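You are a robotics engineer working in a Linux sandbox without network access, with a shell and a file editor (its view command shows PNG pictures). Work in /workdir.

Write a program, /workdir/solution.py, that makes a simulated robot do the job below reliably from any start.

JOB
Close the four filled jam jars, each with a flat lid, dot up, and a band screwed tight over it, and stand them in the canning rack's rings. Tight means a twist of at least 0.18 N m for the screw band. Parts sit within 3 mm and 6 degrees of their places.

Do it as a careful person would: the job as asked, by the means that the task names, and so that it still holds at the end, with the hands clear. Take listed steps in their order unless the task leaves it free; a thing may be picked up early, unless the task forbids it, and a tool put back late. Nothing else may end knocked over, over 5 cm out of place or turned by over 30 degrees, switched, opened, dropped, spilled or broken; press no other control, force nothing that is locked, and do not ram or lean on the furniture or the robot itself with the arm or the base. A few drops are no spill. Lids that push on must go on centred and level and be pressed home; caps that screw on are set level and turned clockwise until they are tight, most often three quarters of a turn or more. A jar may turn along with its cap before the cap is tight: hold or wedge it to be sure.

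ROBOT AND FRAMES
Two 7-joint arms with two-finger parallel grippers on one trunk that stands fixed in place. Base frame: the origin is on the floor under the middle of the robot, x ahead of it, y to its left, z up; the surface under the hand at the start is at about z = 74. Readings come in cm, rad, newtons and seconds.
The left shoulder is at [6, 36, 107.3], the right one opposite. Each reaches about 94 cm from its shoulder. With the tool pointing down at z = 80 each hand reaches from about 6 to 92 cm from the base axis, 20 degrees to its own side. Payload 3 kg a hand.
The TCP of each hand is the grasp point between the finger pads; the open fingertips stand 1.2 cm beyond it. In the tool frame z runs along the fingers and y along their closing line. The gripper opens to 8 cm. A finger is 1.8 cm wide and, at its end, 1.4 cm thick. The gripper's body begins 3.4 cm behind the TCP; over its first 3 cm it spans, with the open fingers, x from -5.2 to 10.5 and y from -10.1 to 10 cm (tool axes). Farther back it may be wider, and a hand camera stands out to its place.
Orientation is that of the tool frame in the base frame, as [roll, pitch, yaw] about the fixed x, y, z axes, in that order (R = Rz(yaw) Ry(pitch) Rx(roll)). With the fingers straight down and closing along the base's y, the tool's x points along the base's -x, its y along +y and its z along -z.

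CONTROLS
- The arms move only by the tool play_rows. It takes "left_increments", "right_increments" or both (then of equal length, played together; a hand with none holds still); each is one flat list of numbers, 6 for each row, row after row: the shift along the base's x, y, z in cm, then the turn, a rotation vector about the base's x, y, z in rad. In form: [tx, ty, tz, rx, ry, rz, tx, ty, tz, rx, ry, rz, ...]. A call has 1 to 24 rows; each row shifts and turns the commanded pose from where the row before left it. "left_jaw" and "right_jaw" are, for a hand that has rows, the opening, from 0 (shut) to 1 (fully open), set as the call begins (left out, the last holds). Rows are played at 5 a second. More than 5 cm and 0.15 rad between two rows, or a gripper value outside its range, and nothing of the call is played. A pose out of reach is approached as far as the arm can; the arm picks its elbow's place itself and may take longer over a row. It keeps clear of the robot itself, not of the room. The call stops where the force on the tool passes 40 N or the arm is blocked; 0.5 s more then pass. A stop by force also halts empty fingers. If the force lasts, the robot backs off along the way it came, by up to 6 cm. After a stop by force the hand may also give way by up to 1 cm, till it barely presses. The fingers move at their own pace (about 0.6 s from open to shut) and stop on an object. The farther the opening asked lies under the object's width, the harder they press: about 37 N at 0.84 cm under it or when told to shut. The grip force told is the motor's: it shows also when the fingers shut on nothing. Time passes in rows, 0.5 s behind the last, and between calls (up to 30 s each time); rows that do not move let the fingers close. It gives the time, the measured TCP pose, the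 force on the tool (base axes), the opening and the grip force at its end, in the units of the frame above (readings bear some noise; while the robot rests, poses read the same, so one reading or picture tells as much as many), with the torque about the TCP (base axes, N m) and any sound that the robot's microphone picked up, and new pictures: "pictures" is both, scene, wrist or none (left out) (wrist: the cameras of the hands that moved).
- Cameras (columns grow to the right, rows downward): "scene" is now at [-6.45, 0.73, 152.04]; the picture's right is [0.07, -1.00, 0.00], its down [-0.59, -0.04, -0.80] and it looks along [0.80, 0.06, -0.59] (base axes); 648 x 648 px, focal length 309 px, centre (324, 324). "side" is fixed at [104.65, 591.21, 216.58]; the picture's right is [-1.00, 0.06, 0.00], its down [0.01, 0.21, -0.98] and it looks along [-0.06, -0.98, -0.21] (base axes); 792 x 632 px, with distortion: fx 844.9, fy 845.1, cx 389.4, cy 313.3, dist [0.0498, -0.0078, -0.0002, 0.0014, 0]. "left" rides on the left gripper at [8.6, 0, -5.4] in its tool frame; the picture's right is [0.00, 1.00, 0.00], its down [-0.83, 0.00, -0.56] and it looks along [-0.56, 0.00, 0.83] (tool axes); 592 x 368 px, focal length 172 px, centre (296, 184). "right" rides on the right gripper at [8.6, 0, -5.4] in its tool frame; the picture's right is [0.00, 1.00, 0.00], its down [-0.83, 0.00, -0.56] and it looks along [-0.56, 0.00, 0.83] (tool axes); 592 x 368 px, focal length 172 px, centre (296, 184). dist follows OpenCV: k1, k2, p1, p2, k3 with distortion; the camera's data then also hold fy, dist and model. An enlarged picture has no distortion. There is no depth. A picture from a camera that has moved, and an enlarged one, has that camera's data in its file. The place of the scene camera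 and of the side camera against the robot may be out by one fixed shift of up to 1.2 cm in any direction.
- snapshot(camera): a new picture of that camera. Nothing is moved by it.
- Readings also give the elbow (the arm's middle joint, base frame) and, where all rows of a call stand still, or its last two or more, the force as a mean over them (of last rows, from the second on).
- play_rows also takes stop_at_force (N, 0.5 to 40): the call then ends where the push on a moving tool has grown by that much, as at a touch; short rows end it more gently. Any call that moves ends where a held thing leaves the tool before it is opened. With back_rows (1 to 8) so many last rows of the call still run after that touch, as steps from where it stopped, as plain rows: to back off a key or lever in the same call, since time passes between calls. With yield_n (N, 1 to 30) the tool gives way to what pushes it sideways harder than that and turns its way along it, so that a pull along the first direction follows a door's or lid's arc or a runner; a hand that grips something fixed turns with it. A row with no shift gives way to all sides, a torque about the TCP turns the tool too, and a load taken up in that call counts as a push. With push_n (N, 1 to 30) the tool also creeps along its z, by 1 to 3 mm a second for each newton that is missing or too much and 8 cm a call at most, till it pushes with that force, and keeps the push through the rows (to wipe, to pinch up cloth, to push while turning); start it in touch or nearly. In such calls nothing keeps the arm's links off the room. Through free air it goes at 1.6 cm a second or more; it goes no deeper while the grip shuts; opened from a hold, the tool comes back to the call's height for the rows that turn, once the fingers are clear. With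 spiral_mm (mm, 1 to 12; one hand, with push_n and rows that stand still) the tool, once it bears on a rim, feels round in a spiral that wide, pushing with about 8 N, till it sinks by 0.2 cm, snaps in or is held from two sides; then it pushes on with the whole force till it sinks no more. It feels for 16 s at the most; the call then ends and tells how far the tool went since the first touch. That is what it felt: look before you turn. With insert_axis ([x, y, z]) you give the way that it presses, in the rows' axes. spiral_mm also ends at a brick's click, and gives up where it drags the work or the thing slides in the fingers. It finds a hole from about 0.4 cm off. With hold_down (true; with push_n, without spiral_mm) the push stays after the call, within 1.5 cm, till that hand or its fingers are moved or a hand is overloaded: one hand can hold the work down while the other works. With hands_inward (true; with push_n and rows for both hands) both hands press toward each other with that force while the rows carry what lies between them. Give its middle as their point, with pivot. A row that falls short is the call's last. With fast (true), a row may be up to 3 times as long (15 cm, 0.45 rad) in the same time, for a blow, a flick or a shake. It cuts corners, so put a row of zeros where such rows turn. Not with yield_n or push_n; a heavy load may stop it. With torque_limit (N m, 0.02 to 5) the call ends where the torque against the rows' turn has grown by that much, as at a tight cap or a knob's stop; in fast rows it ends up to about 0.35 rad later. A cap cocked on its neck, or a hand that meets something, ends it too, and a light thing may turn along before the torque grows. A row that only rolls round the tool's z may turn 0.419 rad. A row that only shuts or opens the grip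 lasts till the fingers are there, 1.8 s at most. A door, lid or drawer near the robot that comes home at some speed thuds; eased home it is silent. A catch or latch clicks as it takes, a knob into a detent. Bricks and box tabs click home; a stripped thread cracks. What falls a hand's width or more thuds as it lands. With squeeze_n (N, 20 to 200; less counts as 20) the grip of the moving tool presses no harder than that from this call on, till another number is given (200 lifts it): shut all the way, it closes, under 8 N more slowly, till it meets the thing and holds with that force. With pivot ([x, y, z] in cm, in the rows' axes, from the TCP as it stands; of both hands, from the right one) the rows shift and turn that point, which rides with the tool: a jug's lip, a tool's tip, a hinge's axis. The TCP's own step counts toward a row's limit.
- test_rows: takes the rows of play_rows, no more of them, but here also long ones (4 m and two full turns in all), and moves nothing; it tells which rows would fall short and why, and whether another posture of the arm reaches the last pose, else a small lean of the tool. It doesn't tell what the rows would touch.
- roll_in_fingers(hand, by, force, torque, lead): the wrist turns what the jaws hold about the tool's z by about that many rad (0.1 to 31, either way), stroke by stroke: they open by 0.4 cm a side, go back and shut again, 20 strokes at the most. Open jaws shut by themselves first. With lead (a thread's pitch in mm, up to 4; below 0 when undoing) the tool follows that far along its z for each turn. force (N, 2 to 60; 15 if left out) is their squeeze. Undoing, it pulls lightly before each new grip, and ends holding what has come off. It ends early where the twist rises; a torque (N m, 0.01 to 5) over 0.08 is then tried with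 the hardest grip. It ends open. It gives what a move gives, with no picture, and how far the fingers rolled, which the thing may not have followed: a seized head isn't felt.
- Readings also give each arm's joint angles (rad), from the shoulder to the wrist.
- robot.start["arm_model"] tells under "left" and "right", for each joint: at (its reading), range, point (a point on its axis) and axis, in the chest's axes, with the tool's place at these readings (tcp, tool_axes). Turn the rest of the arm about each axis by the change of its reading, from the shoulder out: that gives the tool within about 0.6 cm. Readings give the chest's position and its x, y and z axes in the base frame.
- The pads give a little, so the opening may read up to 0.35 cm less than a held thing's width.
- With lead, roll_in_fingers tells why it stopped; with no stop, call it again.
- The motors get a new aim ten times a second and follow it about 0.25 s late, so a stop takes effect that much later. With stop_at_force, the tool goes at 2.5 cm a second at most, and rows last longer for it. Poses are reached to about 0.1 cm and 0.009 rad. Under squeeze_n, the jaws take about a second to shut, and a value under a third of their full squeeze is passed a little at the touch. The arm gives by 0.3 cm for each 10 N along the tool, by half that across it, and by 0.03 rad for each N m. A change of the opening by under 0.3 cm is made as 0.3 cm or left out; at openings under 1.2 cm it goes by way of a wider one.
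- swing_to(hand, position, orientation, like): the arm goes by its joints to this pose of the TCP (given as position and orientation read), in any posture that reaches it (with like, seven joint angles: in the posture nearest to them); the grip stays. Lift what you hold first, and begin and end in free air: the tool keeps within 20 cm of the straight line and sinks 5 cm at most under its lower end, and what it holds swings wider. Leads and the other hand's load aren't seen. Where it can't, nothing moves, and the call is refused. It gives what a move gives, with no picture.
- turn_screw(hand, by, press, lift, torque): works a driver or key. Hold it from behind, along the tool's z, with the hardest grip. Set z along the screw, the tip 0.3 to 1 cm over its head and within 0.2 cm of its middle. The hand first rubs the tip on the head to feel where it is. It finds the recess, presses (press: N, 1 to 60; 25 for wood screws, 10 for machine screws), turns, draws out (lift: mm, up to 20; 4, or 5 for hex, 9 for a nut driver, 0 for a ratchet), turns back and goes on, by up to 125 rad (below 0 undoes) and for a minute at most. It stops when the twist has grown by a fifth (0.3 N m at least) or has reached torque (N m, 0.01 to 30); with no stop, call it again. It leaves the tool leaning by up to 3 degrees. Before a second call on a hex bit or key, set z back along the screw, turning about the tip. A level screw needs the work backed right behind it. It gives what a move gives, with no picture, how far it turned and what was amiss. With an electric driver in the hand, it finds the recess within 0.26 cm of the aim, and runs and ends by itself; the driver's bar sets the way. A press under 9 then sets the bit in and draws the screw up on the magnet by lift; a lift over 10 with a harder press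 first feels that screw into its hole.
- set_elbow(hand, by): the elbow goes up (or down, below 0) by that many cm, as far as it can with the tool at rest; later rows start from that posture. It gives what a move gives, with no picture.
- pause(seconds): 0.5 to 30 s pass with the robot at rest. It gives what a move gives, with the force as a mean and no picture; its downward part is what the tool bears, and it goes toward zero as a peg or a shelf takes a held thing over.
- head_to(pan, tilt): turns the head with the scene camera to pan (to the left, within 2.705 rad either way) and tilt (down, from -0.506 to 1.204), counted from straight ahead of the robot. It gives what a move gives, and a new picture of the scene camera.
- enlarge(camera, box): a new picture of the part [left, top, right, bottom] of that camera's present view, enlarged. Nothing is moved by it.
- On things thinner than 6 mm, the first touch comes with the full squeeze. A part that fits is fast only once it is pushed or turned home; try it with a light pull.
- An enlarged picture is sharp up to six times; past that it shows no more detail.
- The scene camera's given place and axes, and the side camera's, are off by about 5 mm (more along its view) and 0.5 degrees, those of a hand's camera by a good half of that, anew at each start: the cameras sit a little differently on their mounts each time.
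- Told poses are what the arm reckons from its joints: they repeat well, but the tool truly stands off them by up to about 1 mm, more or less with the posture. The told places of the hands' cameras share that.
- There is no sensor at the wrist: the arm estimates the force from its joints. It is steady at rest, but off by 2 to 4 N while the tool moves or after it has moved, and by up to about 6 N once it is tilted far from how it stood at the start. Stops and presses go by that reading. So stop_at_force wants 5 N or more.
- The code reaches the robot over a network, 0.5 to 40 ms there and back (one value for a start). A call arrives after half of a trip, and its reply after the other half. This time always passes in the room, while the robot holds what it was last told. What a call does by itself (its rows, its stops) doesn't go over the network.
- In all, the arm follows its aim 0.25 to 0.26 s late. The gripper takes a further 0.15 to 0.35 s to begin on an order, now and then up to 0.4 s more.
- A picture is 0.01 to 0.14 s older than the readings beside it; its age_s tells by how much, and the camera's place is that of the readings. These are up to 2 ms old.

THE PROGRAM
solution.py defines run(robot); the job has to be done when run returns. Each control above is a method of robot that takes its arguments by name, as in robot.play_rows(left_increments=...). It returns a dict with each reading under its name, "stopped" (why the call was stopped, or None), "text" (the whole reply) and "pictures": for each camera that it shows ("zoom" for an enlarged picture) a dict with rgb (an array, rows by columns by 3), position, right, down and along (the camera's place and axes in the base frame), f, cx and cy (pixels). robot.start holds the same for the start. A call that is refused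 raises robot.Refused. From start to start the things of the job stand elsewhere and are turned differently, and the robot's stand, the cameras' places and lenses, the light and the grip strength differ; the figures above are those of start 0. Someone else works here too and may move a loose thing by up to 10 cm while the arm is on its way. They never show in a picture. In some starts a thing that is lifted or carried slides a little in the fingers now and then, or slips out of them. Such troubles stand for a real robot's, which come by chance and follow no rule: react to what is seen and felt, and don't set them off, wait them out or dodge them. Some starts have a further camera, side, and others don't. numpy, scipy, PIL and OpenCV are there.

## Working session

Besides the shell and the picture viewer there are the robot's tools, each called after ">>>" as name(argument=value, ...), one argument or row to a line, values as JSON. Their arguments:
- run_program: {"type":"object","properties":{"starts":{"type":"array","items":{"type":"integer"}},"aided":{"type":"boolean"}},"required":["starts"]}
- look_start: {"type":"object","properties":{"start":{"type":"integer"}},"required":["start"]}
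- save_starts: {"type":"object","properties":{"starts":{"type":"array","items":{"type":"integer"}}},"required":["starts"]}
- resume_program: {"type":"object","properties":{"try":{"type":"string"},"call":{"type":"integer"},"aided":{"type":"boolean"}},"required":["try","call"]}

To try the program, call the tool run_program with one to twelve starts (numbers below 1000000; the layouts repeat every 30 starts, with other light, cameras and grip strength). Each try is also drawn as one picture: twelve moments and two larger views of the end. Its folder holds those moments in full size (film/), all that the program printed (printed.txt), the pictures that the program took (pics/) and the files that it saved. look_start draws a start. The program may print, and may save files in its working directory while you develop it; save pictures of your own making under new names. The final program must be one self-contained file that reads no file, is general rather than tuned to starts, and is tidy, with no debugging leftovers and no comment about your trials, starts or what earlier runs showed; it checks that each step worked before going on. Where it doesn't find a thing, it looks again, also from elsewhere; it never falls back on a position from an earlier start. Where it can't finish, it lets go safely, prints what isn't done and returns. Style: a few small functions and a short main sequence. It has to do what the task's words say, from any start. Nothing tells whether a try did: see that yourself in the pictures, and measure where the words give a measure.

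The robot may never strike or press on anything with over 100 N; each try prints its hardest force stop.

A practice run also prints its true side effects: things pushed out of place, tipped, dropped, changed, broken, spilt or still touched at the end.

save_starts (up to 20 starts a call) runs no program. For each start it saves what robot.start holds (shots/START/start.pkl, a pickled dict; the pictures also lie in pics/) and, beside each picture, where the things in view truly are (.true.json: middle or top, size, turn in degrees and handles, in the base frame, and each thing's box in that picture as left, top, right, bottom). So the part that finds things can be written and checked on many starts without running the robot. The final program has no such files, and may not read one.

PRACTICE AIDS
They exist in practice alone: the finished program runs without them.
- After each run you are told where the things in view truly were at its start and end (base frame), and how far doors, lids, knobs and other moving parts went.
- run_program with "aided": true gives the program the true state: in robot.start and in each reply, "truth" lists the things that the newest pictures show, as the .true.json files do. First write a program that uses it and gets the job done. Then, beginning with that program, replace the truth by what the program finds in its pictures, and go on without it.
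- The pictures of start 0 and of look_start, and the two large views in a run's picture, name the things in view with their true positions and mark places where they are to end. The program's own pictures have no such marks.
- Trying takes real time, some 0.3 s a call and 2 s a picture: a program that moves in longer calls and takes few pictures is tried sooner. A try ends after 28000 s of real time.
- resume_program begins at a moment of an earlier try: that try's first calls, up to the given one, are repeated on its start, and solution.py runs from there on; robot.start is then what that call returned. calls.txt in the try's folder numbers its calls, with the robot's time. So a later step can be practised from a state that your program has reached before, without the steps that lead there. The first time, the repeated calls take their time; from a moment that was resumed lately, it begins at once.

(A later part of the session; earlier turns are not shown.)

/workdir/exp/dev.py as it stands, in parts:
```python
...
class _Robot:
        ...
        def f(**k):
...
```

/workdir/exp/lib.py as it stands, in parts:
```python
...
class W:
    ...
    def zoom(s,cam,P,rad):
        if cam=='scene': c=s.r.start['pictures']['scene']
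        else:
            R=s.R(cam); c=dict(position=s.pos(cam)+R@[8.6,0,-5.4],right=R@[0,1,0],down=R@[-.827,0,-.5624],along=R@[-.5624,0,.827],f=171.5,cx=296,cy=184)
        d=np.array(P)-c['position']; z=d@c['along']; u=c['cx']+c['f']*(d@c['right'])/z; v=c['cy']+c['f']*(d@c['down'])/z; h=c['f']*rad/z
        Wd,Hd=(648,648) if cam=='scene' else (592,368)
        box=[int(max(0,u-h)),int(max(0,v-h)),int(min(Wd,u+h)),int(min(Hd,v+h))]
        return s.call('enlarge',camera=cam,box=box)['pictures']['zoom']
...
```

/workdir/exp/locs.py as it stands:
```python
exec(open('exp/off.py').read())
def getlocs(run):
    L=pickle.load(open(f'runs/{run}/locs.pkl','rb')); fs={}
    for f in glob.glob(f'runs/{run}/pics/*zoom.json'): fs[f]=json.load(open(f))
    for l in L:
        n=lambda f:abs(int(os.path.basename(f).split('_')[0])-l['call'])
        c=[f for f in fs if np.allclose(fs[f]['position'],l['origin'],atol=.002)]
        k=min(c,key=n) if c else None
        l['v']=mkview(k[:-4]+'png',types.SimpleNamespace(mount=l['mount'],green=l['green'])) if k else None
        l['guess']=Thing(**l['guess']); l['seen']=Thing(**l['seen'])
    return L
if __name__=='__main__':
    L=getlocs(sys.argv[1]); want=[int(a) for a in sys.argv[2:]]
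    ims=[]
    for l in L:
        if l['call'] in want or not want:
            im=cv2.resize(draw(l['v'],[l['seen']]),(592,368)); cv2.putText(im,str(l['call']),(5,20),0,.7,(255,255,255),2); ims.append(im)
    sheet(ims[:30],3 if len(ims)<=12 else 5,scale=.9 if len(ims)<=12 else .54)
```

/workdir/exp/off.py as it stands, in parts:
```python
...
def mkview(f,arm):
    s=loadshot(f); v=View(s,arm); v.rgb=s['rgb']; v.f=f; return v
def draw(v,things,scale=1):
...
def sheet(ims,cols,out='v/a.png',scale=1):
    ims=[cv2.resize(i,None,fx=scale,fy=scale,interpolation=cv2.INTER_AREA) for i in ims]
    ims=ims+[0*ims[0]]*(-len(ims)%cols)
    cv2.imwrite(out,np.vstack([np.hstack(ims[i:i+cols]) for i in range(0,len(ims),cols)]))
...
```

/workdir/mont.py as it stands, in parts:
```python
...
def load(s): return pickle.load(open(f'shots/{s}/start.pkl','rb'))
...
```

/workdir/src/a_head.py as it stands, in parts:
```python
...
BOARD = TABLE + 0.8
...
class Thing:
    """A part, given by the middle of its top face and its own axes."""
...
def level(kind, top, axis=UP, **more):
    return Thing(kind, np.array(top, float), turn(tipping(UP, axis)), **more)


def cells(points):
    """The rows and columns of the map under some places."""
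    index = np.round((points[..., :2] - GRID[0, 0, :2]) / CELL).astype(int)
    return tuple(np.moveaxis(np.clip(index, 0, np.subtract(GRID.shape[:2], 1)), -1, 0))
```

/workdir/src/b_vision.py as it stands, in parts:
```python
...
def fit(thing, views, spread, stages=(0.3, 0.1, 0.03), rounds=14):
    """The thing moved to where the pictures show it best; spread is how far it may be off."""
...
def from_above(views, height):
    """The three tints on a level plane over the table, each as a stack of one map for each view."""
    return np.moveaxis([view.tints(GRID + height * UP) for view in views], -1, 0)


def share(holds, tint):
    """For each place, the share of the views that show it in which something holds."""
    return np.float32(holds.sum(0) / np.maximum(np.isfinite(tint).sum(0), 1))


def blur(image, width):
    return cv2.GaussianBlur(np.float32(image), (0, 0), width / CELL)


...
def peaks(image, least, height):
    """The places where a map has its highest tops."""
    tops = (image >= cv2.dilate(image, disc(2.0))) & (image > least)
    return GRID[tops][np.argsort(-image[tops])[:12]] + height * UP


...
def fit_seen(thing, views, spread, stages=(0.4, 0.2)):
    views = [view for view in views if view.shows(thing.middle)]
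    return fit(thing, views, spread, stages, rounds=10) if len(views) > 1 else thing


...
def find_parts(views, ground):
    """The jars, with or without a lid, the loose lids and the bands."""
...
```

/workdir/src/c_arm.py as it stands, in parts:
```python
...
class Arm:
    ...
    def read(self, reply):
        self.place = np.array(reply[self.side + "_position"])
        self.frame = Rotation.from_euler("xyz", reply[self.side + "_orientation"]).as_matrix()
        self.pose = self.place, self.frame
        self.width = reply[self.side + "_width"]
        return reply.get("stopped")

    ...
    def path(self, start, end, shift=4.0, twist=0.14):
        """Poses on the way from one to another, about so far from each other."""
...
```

View /workdir/runs/016_start26/film.png

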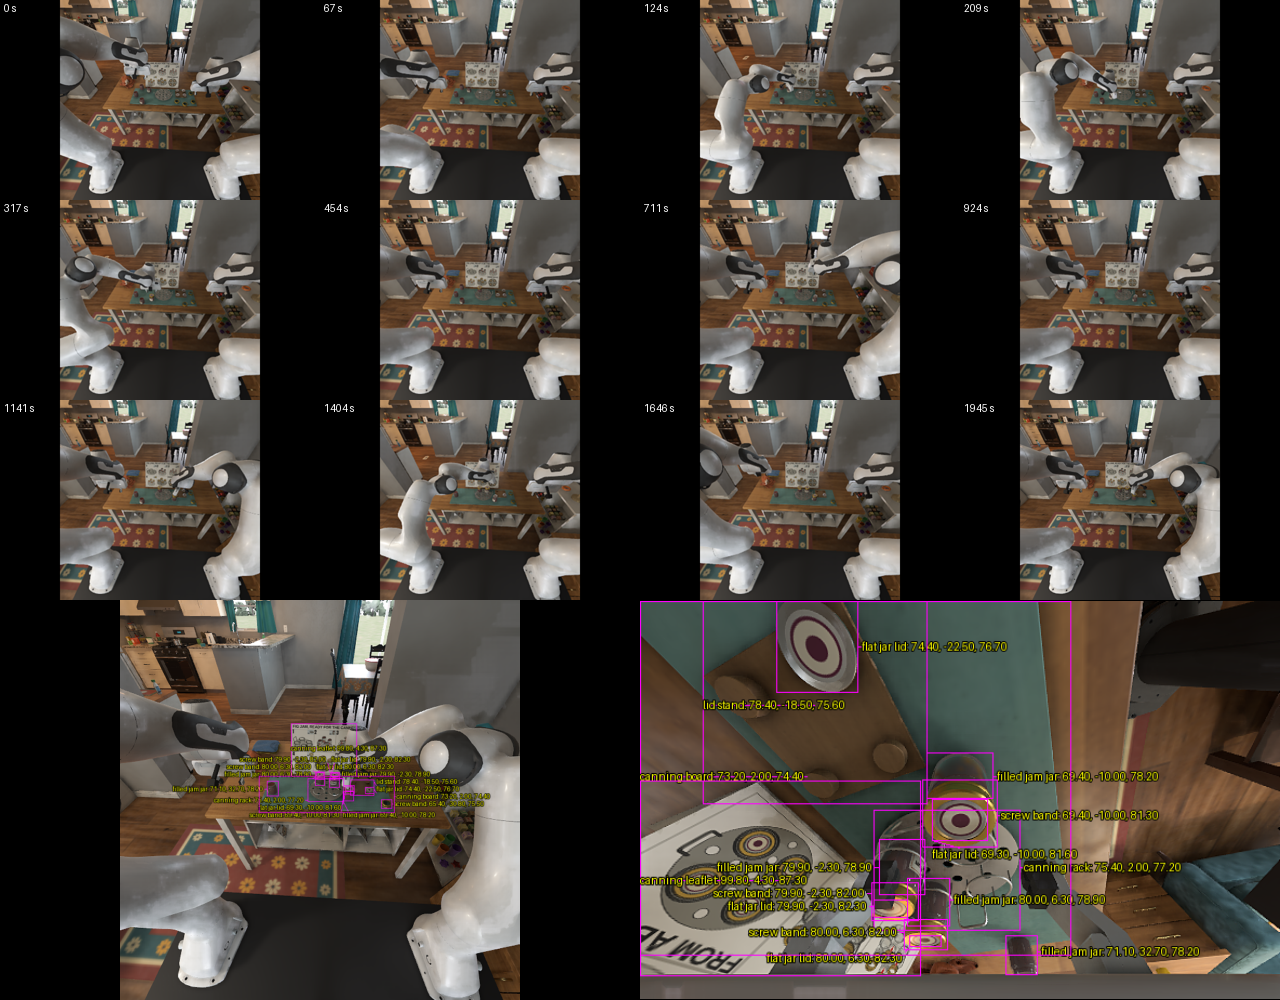

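```bash
cd /workdir && cat > lg.sh <<'E'
#!/bin/sh
# lg.sh RUN [grep pattern]
sed 's/stopped in row \([0-9]*\) (\([a-z]*\) hand): the force on the tool changed.*/FORCE row \1/; s/<run_path>.Trouble: //; s/; the commanded pose.*//' runs/$1/log.txt | grep -E "${2:-.}" | cut -c1-${3:-200}
E
chmod +x lg.sh; tail -qn1 runs/016*/log.txt; ./lg.sh 016_start26 SURVEY 700| sed -n '3p;8p;14p'; ./lg.sh 016_start26 'seen|screw|LETGO|felt|PICK' | awk -F'[][ ]' '$2>560' | grep -B2 -E "LETGO|screw " | cut -c1-170; ls -la --time-style=full-iso runs/016*/survey1.pkl runs/016*/log.txt
```

```text
[891 t1565] END real 2204 cpu 278
[1102 t1945] END real 2805 cpu 276
[262 t435] SURVEY rack [75.36  1.88 75.5 ] 0.66 jar[61.27, 23.88, 81.67] t1.1 m0.64; jar[71.17, 32.57, 81.67] t1.5 m0.58; jar[84.53, 28.52, 81.77] t0.3 m0.54; lid[74.24, -14.62, 77.13] t2.5 m0.41; lid[74.29, -22.61, 77.14] t2.9 m0.40; lid[82.27, -22.55, 77.15] t4.5 m0.40; band[79.66, 6.25, 82.98] t0.0 m0.78; band[65.23, -30.87, 76.3] t0.0 m0.55; band[61.4, -21.3, 76.36] t0.0 m0.52; band[78.8, -30.46, 76.42] t0.0 m0.49
[585 t1005] SURVEY rack [75.35  1.88 75.5 ] 0.65 jar*[79.84, 6.15, 82.41] t0.0 m1.00; jar*[66.19, -11.05, 81.64] t0.0 m1.00; jar[71.16, 32.59, 81.67] t1.1 m0.69; jar[61.26, 23.89, 81.67] t1.0 m0.62; lid[74.28, -22.62, 77.1] t1.5 m0.41; lid[82.26, -22.56, 77.13] t3.0 m0.40; band[79.79, 6.12, 82.92] t0.0 m0.75; band[65.2, -30.82, 76.34] t0.0 m0.54; band[61.47, -21.28, 76.33] t0.0 m0.52; band[78.99, -30.56, 76.04] t0.0 m0.46
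[1083 t1902] SURVEY rack [75.45  1.9  75.5 ] 0.51 jar*[69.33, -10.1, 81.64] t0.0 m1.00; jar*[79.94, 6.19, 82.36] t0.0 m1.00; jar[71.25, 32.61, 81.61] t1.4 m0.68; lid[74.38, -22.58, 77.09] t4.7 m0.43; band[79.75, -2.37, 82.92] t0.0 m0.78; band[69.41, -10.09, 82.16] t0.0 m0.78; band[79.89, 6.16, 82.87] t0.0 m0.76; band[65.35, -30.88, 76.26] t0.0 m0.54
[613 t1049]    seen band[65.99, -11.32, 82.02] t0.0 m0.51 d [-0.18 -0.29 -0.48]  | err [-0.31, -0.22, -0.68] t8
[614 t1049]    seen jar*[66.23, -10.97, 81.6] t0.0 m0.44 d [0.06 0.06 0.  ]  | err [0.03, -0.07, -0.0] t0
[620 t1067]   screw False turned 4.4 [ 66.44 -10.8   80.98] w 5.26 F [-7.4, -1.1, 27.9] Tz 0.03
[627 t1080]    seen band[66.63, -10.83, 82.21] t0.0 m0.84 d [0.64 0.5  0.19]  | err [0.03, -0.03, 0.01] t0
[628 t1080]    seen jar*[66.72, -10.85, 81.6] t0.0 m0.47 d [0.49 0.12 0.  ]  | err [0.12, -0.05, -0.0] t0
[634 t1095]   screw True turned 4.23 [ 67.22 -10.6   81.32] w 5.24 F [-1.5, -0.7, 0.8] Tz -0.03
[635 t1097]   screw True turned 0.11 [ 67.3  -10.36  81.32] w 5.24 F [-2.2, -2.1, 3.0] Tz -0.04
--
[655 t1127]    seen ring[79.8, -2.47, 75.5] t0.0 m0.93 d [0.   0.02 0.  ] 
[656 t1127]    seen jar*[79.48, -2.54, 87.86] t10.7 m0.12 d [-0.2  -0.07 -1.93]  | err [0.18, 0.26, -2.08] t0
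[656 t1127] LETGO right [79.71 -2.58 87.76] 5.35 a jar is not where it was
--
[690 t1204]    seen band[67.6, -10.5, 81.97] t0.0 m0.87 d [-0.    0.04 -0.21]  | err [0.0, -0.0, -0.03] t0
[691 t1204]    seen jar*[67.66, -10.56, 81.6] t0.0 m0.49 d [0.06 0.08 0.  ]  | err [0.06, -0.06, -0.0] t0
[697 t1215]   screw True turned 0.46 [ 68.1  -10.36  81.43] w 5.2 F [-2.2, -1.3, 3.2] Tz -0.18
[698 t1217]   screw True turned 0.15 [ 68.23 -10.02  81.43] w 5.22 F [-2.1, -1.0, 4.7] Tz -0.07
--
[823 t1418]    seen jar*[66.34, -11.07, 81.6] t0.0 m0.57 d [ 0.08 -0.11  0.  ]  | err [0.04, -0.07, -0.0] t0
[824 t1418]    seen band[64.5, -14.05, 90.12] t3.0 m0.80 d [ 0.02 -0.1  -0.04]  | err [-0.13, -0.18, -0.08] t0
[826 t1422] LETGO left [ 66.36 -11.25  88.86] 5.29 the left arm was stopped: FORCE row 2
--
[886 t1537]    seen band[66.2, -11.04, 82.53] t0.0 m0.65 d [-0.1  -0.07  0.03]  | err [-0.0, 0.06, 0.03] t0
[887 t1537]    seen jar*[66.23, -11.13, 81.6] t0.0 m0.48 d [-0.07 -0.16  0.  ]  | err [0.03, -0.03, -0.0] t0
[893 t1552]   screw False turned 4.4 [ 66.36 -10.87  81.67] w 5.22 F [-7.4, -1.7, 27.2] Tz 0.01
[899 t1564]    seen band[66.45, -10.81, 82.18] t0.0 m0.82 d [ 0.25  0.23 -0.34]  | err [-0.05, -0.01, -0.02] t0
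[900 t1564]    seen jar*[66.53, -10.88, 81.6] t0.0 m0.48 d [0.3  0.25 0.  ]  | err [0.03, -0.08, -0.0] t0
[906 t1579]   screw True turned 4.23 [ 67.13 -10.54  81.28] w 5.24 F [1.6, -0.1, 1.9] Tz 0.0
[907 t1581]   screw True turned 0.08 [ 67.34 -10.42  81.24] w 5.24 F [-0.6, 0.7, 3.8] Tz 0.08
--
[932 t1619]    seen ring[71.05, 6.21, 75.5] t0.0 m0.79 d [ 0.08 -0.05  0.  ] 
[933 t1619]    seen jar*[71.23, 6.0, 89.74] t2.2 m0.25 d [ 0.19 -0.3  -0.08]  | err [0.31, -0.61, -0.15] t1
[933 t1619] LETGO left [71.    6.34 87.63] 5.29 a jar is not where it was
--
[966 t1697]    seen band[67.64, -10.55, 81.97] t0.0 m0.86 d [-0.01  0.02 -0.18]  | err [-0.06, -0.05, -0.03] t0
[967 t1697]    seen jar*[67.66, -10.6, 81.6] t0.0 m0.50 d [0.06 0.06 0.  ]  | err [-0.04, -0.1, -0.0] t0
[973 t1708]   screw True turned 0.49 [ 68.28 -10.69  81.45] w 5.22 F [-0.3, -2.2, 2.3] Tz -0.03
[974 t1711]   screw True turned 0.17 [ 68.39 -10.43  81.45] w 5.22 F [-2.2, -1.7, 5.4] Tz -0.1
--
[993 t1735]    seen ring[71.01, 6.3, 75.5] t0.0 m0.90 d [0.03 0.08 0.  ] 
[994 t1735]    seen jar*[71.15, 6.62, 89.6] t1.1 m0.15 d [ 0.09  0.35 -0.13]  | err [0.05, 0.16, -0.2] t0
[994 t1735] LETGO right [71.05  6.28 87.53] 5.29 a jar is not where it was
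--
[1027 t1810]    seen band[68.41, -10.42, 81.93] t0.0 m0.80 d [ 0.01  0.01 -0.24]  | err [0.01, -0.02, -0.07] t0
[1028 t1810]    seen jar*[68.43, -10.42, 81.6] t0.0 m0.52 d [0.1  0.07 0.  ]  | err [0.03, -0.02, -0.0] t0
[1032 t1819]   screw True turned 0.43 [ 69.14 -10.38  81.41] w 5.24 F [0.2, -2.3, 1.9] Tz 0.07
[1033 t1822]   screw True turned 0.2 [ 69.44 -10.11  81.39] w 5.24 F [-1.0, 0.1, 2.2] Tz 0.01
--
[1044 t1834]    seen jar*[69.24, -10.21, 81.56] t0.8 m0.58 d [-0.08 -0.11  0.07]  | err [-0.11, -0.11, -0.04] t0
[1053 t1846]    seen ring[78.28, -0.5, 75.5] t0.0 m0.19 d [-1.6  2.   0. ] 
[1053 t1846] LETGO right [79.86 -2.59 88.61] 5.33 a ring is not where it was
--
[1089 t1921]    seen jar*[69.31, -10.06, 81.57] t1.0 m0.56 d [-0.08 -0.09  0.09]  | err [-0.03, 0.06, -0.03] t0
[1097 t1932]    seen jar*[66.26, -11.0, 89.99] t1.0 m0.21 d [-0.04  0.04  0.01]  | err [-0.09, 0.03, -0.01] t0
[1097 t1932] LETGO right [ 66.29 -11.04  87.76] 5.31 a jar is not where it was
-rw-r--r-- 1 agent agent  25144 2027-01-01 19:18:54.295057165 +0000 runs/016_start1/log.txt
-rw-r--r-- 1 agent agent 432351 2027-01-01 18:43:52.057201168 +0000 runs/016_start1/survey1.pkl
-rw-r--r-- 1 agent agent  34225 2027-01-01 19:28:54.542071318 +0000 runs/016_start26/log.txt
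-rw-r--r-- 1 agent agent 432351 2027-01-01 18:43:53.656593213 +0000 runs/016_start26/survey1.pkl
```

```bash
cd /workdir && python3 exp/locs.py 016_start26 155 172 173 187 188 211 212 227 236 387 388 547
```

```text
(no output)
```

View /workdir/v/a.png

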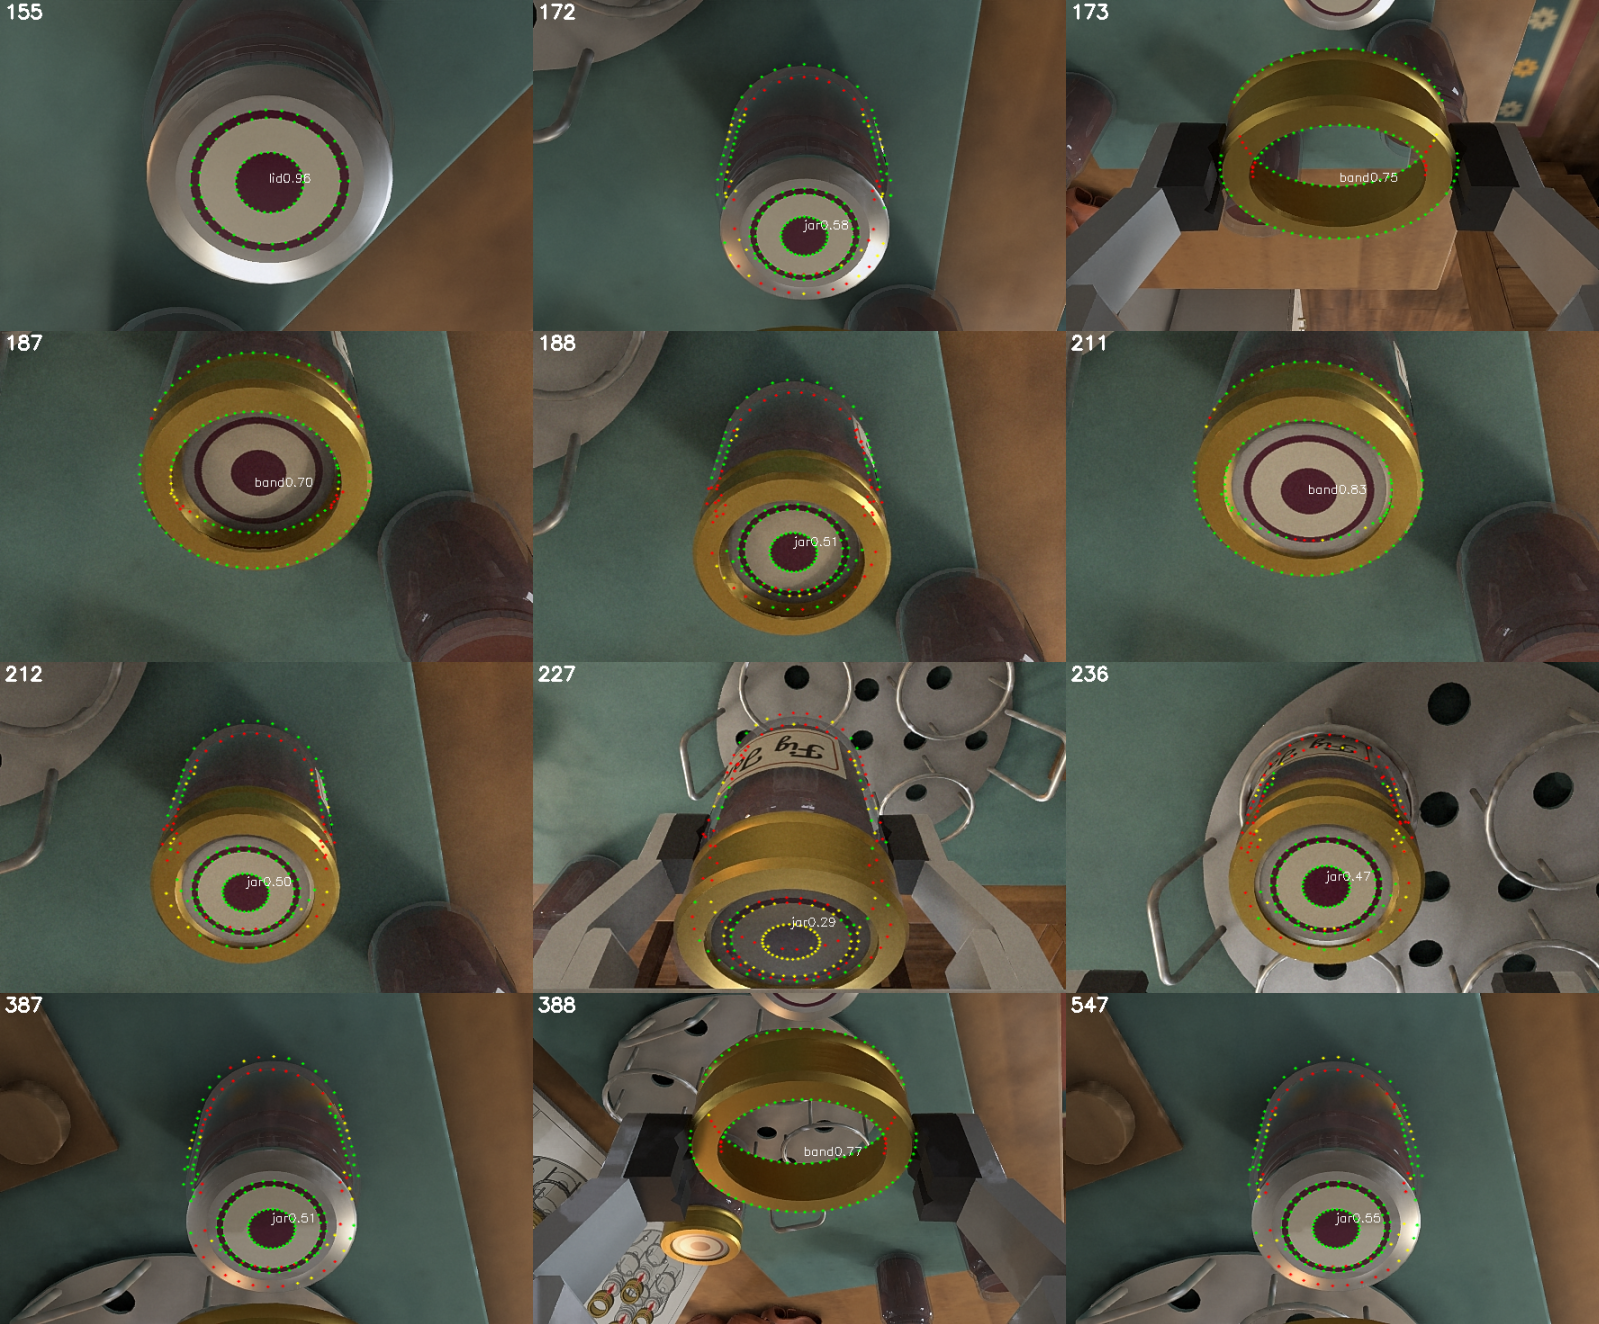

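```bash
cd /workdir && cat > exp/t10.py <<'E'
exec(open('exp/locs.py').read().split("if __name__")[0])
np.set_printoptions(precision=3)
NAME={'jar':'jam jar','lid':'jar lid','band':'band'}; HH={'jar':3.4,'lid':.28,'band':.71}
R={}
for run in sys.argv[1:]:
  for l in getlocs(run):
    t=l['seen']
    if t.kind=='ring' or t.lidded or l['v'] is None or t.match<.5: continue
    tr=[x for x in l['truth'] if NAME[t.kind] in x['name']]
    if not tr: continue
    x=min(tr,key=lambda x:np.linalg.norm(t.middle-x['centre']))
    s=fit(t,[l['v']],(.1,.1,.1,.02,.02,0),(.1,.03))
    e=s.top-HH[t.kind]*s.axis-x['centre']; ray=s.top-l['v'].origin; d=np.linalg.norm(ray)
    if np.linalg.norm(e)<.5: R.setdefault((t.kind,'near' if d<11 else 'far',run[-2:],round(l['mount'][0],2)),[]).append(np.r_[e@ray/d,e@l['pose'][1],d])
for k in sorted(R): a=np.array(R[k]); print(k,len(a),'along/toolxyz/d',a.mean(0),'sd',a.std(0)[:4])
E
python3 exp/t10.py 016_start26 016_start1; cat exp/t5.py
```

```text
('band', 'far', '26', np.float64(-0.03)) 23 along/toolxyz/d [ 0.122 -0.062  0.002  0.104 15.932] sd [0.058 0.053 0.031 0.038]
('band', 'far', '26', np.float64(0.18)) 11 along/toolxyz/d [ 0.095 -0.021  0.036  0.089 15.843] sd [0.042 0.03  0.112 0.059]
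('band', 'far', 't1', np.float64(-0.35)) 18 along/toolxyz/d [ 0.121 -0.087 -0.062  0.098 15.971] sd [0.072 0.052 0.077 0.078]
('band', 'far', 't1', np.float64(-0.05)) 8 along/toolxyz/d [ 0.157 -0.075  0.069  0.146 17.172] sd [0.049 0.044 0.042 0.033]
('band', 'near', '26', np.float64(-0.03)) 5 along/toolxyz/d [ 0.101 -0.082  0.052  0.058 10.303] sd [0.048 0.029 0.012 0.057]
('band', 'near', '26', np.float64(0.18)) 4 along/toolxyz/d [ 0.17  -0.181 -0.008  0.031 10.152] sd [0.04  0.038 0.025 0.044]
('band', 'near', 't1', np.float64(-0.35)) 7 along/toolxyz/d [-0.019  0.026 -0.131  0.004 10.03 ] sd [0.037 0.031 0.02  0.037]
('band', 'near', 't1', np.float64(-0.05)) 3 along/toolxyz/d [ 0.132 -0.101  0.162  0.084 10.321] sd [0.01  0.019 0.052 0.014]
('jar', 'far', '26', np.float64(-0.03)) 3 along/toolxyz/d [ 0.001 -0.03   0.028 -0.017 16.163] sd [0.022 0.004 0.018 0.023]
('jar', 'far', '26', np.float64(0.18)) 11 along/toolxyz/d [ 0.079 -0.141  0.019 -0.023 14.653] sd [0.044 0.056 0.037 0.025]
('jar', 'far', 't1', np.float64(-0.35)) 6 along/toolxyz/d [-0.077  0.053 -0.119 -0.047 14.898] sd [0.051 0.05  0.024 0.048]
('jar', 'far', 't1', np.float64(-0.05)) 3 along/toolxyz/d [ 0.069 -0.099  0.082  0.023 16.152] sd [0.028 0.029 0.045 0.022]
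('jar', 'near', '26', np.float64(0.18)) 2 along/toolxyz/d [ 0.003 -0.029  0.015 -0.068  9.006] sd [0.025 0.029 0.022 0.011]
('jar', 'near', 't1', np.float64(-0.35)) 1 along/toolxyz/d [-0.034  0.024 -0.158 -0.036  9.162] sd [0. 0. 0. 0.]
('lid', 'far', '26', np.float64(-0.03)) 9 along/toolxyz/d [ 0.002 -0.002  0.002  0.    16.493] sd [0.023 0.026 0.03  0.021]
('lid', 'far', 't1', np.float64(-0.05)) 9 along/toolxyz/d [ 0.02  -0.015  0.076  0.021 16.381] sd [0.027 0.06  0.045 0.039]
('lid', 'near', '26', np.float64(-0.03)) 3 along/toolxyz/d [-0.082  0.03   0.008 -0.101 10.323] sd [0.02  0.035 0.023 0.017]
('lid', 'near', 't1', np.float64(-0.05)) 3 along/toolxyz/d [ 0.006 -0.016  0.095 -0.014 10.372] sd [0.035 0.047 0.048 0.008]
exec(open('exp/off.py').read())
NAME={'jar':'jam jar','lid':'jar lid','band':'band'}; HH={'jar':3.4,'lid':.13,'band':.7}
def report(things,T,kind):
    tr=[t for t in T if NAME[kind] in t['name']]; out=[]; used=set()
    for t in things:
        c=t.top-HH[kind]*t.axis; d=[np.linalg.norm(c-x['centre']) for x in tr]; k=int(np.argmin(d)) if d else 0
        if d and d[k]<2: used.add(k); out.append(f"{t.match:.2f} e{d[k]:.1f} t{np.degrees(t.tilt):.0f}/{tr[k]['tilt']}"+(f" ax{t.axis[0]:+.1f}@{c[0]:.0f}" if t.tilt>1 else ''))
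        else: out.append(f'FALSE {t.match:.2f} {c.round()}')
    return ' | '.join(out+[f"MISSED {x['centre']}" for k,x in enumerate(tr) if k not in used])
if __name__=='__main__':
  ims=[]
  for run in RUNS[2:]:
    V,T,arms=loadrun(run); vs=[v for v in V if v.tag[0]=='survey']
    t0=time.time(); r=find_rack(vs); rk=[t for t in T if 'rack' in t['name']][0]; print(run,'rack',round(r.match,2),(r.top-rk['centre'])[:2],np.degrees(np.arctan2(r.frame[1,0],r.frame[0,0])).round(),rk['yaw'],round(time.time()-t0,1))
    H=find_ground(vs); al=find_parts(vs,H)
    for kind in('lid','band','jar'): print('  ',kind,report([t for t in al if t.kind==kind],T,kind))
    print(time.time()-t0); pickle.dump((H,[(t.kind,t.top,t.frame) for t in al+[r]]),open(f'runs/{run}/survey.pkl','wb'))
    H=H.copy()
    for t in al+[r]: P=t.surface(); np.maximum.at(H,cells(P),P[:,2])
    im=cv2.applyColorMap(np.uint8(np.sqrt((H-TABLE)/27)*255),cv2.COLORMAP_TURBO)
    ims+=[cv2.resize(im[::-1,::-1],(845,368))]
  sheet(ims,2,scale=.9)
```

```bash
cd /workdir && cat > exp/sv.py <<'E'
exec(open('exp/off.py').read())
def getsurvey(run,n):
    S=pickle.load(open(f'runs/{run}/survey{n}.pkl','rb'))
    fs=[f for f in sorted(glob.glob(f'runs/{run}/pics/*zoom.png'),key=lambda f:int(os.path.basename(f).split('_')[0])) if json.load(open(f[:-3]+'json'))['position'][2]>107 and json.load(open(f[:-3]+'json'))['f']<262]
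    fs=fs[6*(n-1):6*n]; arms=[types.SimpleNamespace(mount=m,green=g) for m,g in S['arms']]
    return [mkview(f,arms[k//3]) for k,f in enumerate(fs)],[Thing(**t) for t in S['things']],S['ground']
def desc(t): return f"{t.kind}{'*'*getattr(t,'layers',0)}{np.round(t.top,1).tolist()} t{np.degrees(t.tilt):.0f} m{t.match:.2f}"
if __name__=='__main__':
    V,T,G=getsurvey(sys.argv[1],int(sys.argv[2])); print([v.f[-14:] for v in V])
    if len(sys.argv)>3: T=find_parts(V,G); print('; '.join(map(desc,T)))
    sheet([draw(v,[t for t in T if t.kind!='ring']) for v in V],3,scale=.9)
E
python3 exp/sv.py 016_start26 14
```

```text
['/1125_zoom.png', '/1128_zoom.png', '/1130_zoom.png', '/1136_zoom.png', '/1139_zoom.png', '/1141_zoom.png']
```

View /workdir/v/a.png

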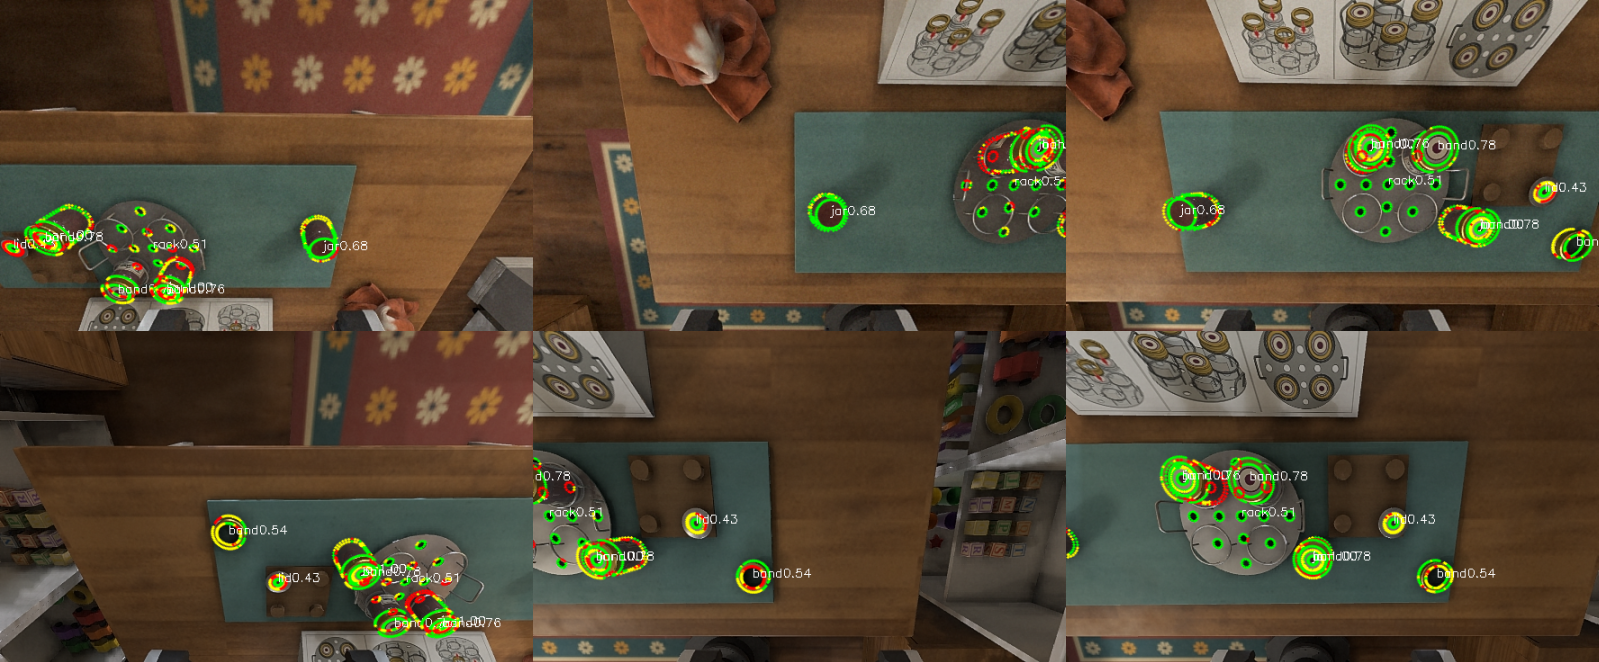

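```bash
cd /workdir && cat > exp/t11.py <<'E'
exec(open('exp/sv.py').read().split("if __name__")[0])
V,T,G=getsurvey('016_start26',14)
ims=[]
for h in (0.2,2.0,7.2,7.4,7.8):
    l,r,p=from_above(V,BOARD+h); dots=share(p>.45,p); resp=blur(dots,.35)-blur(dots,1.0)
    print(h,[round(float(resp[cells(np.array(x))]),2) for x in((79.8,-2.4),(79.9,6.2),(69.35,-10.05),(74.4,-22.6))],len(peaks(resp,.15,h)),[np.round(p[(slice(None),)+cells(np.array(x))],2) for x in((79.8,-2.4),(74.4,-22.6))])
    ims.append(cv2.resize(np.uint8(np.clip(resp*500+60,0,255))[::-1,::-1],None,fx=1.5,fy=1.5))
for x in((79.8,-2.4,82.2),(79.8,-2.4,82.6),(79.9,6.2,82.2)):
    print(desc(fit_seen(level('lid',x),V,[0.2, 0.2, 0.3, 0.03, 0.03, 0], (0.3, 0.15))))
sheet(ims,2)
E
python3 exp/t11.py
```

```text
0.2 [-0.01, -0.01, 0.0, 0.04] 8 [array([ 0.25,  0.3 , -0.6 ,  0.24,  0.28, -0.38]), array([0.14,  nan, 0.23, 0.25, 0.28, 0.41])]
2.0 [-0.01, 0.02, -0.0, 0.43] 12 [array([ 0.2 , -0.05, -0.37,  0.39,  0.34, -0.01]), array([0.41,  nan, 0.9 , 0.84, 0.9 , 1.11])]
7.2 [0.18, 0.21, 0.54, -0.01] 12 [array([0.2 ,  nan, 1.15, 0.22,  nan, 0.88]), array([ nan,  nan, 0.01, 0.08, 0.09, 0.33])]
7.4 [0.26, 0.34, 0.52, -0.01] 12 [array([0.25,  nan, 1.2 , 0.23,  nan, 0.98]), array([ nan,  nan, 0.  , 0.1 , 0.08, 0.34])]
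7.8 [0.47, 0.52, 0.31, -0.01] 12 [array([0.86,  nan, 1.16, 0.51,  nan, 1.05]), array([ nan,  nan, 0.01, 0.1 , 0.09, 0.28])]
lid[79.9, -2.4, 82.8] t5 m0.46
lid[79.9, -2.4, 82.8] t3 m0.48
lid[79.9, 6.2, 82.7] t1 m0.47
```

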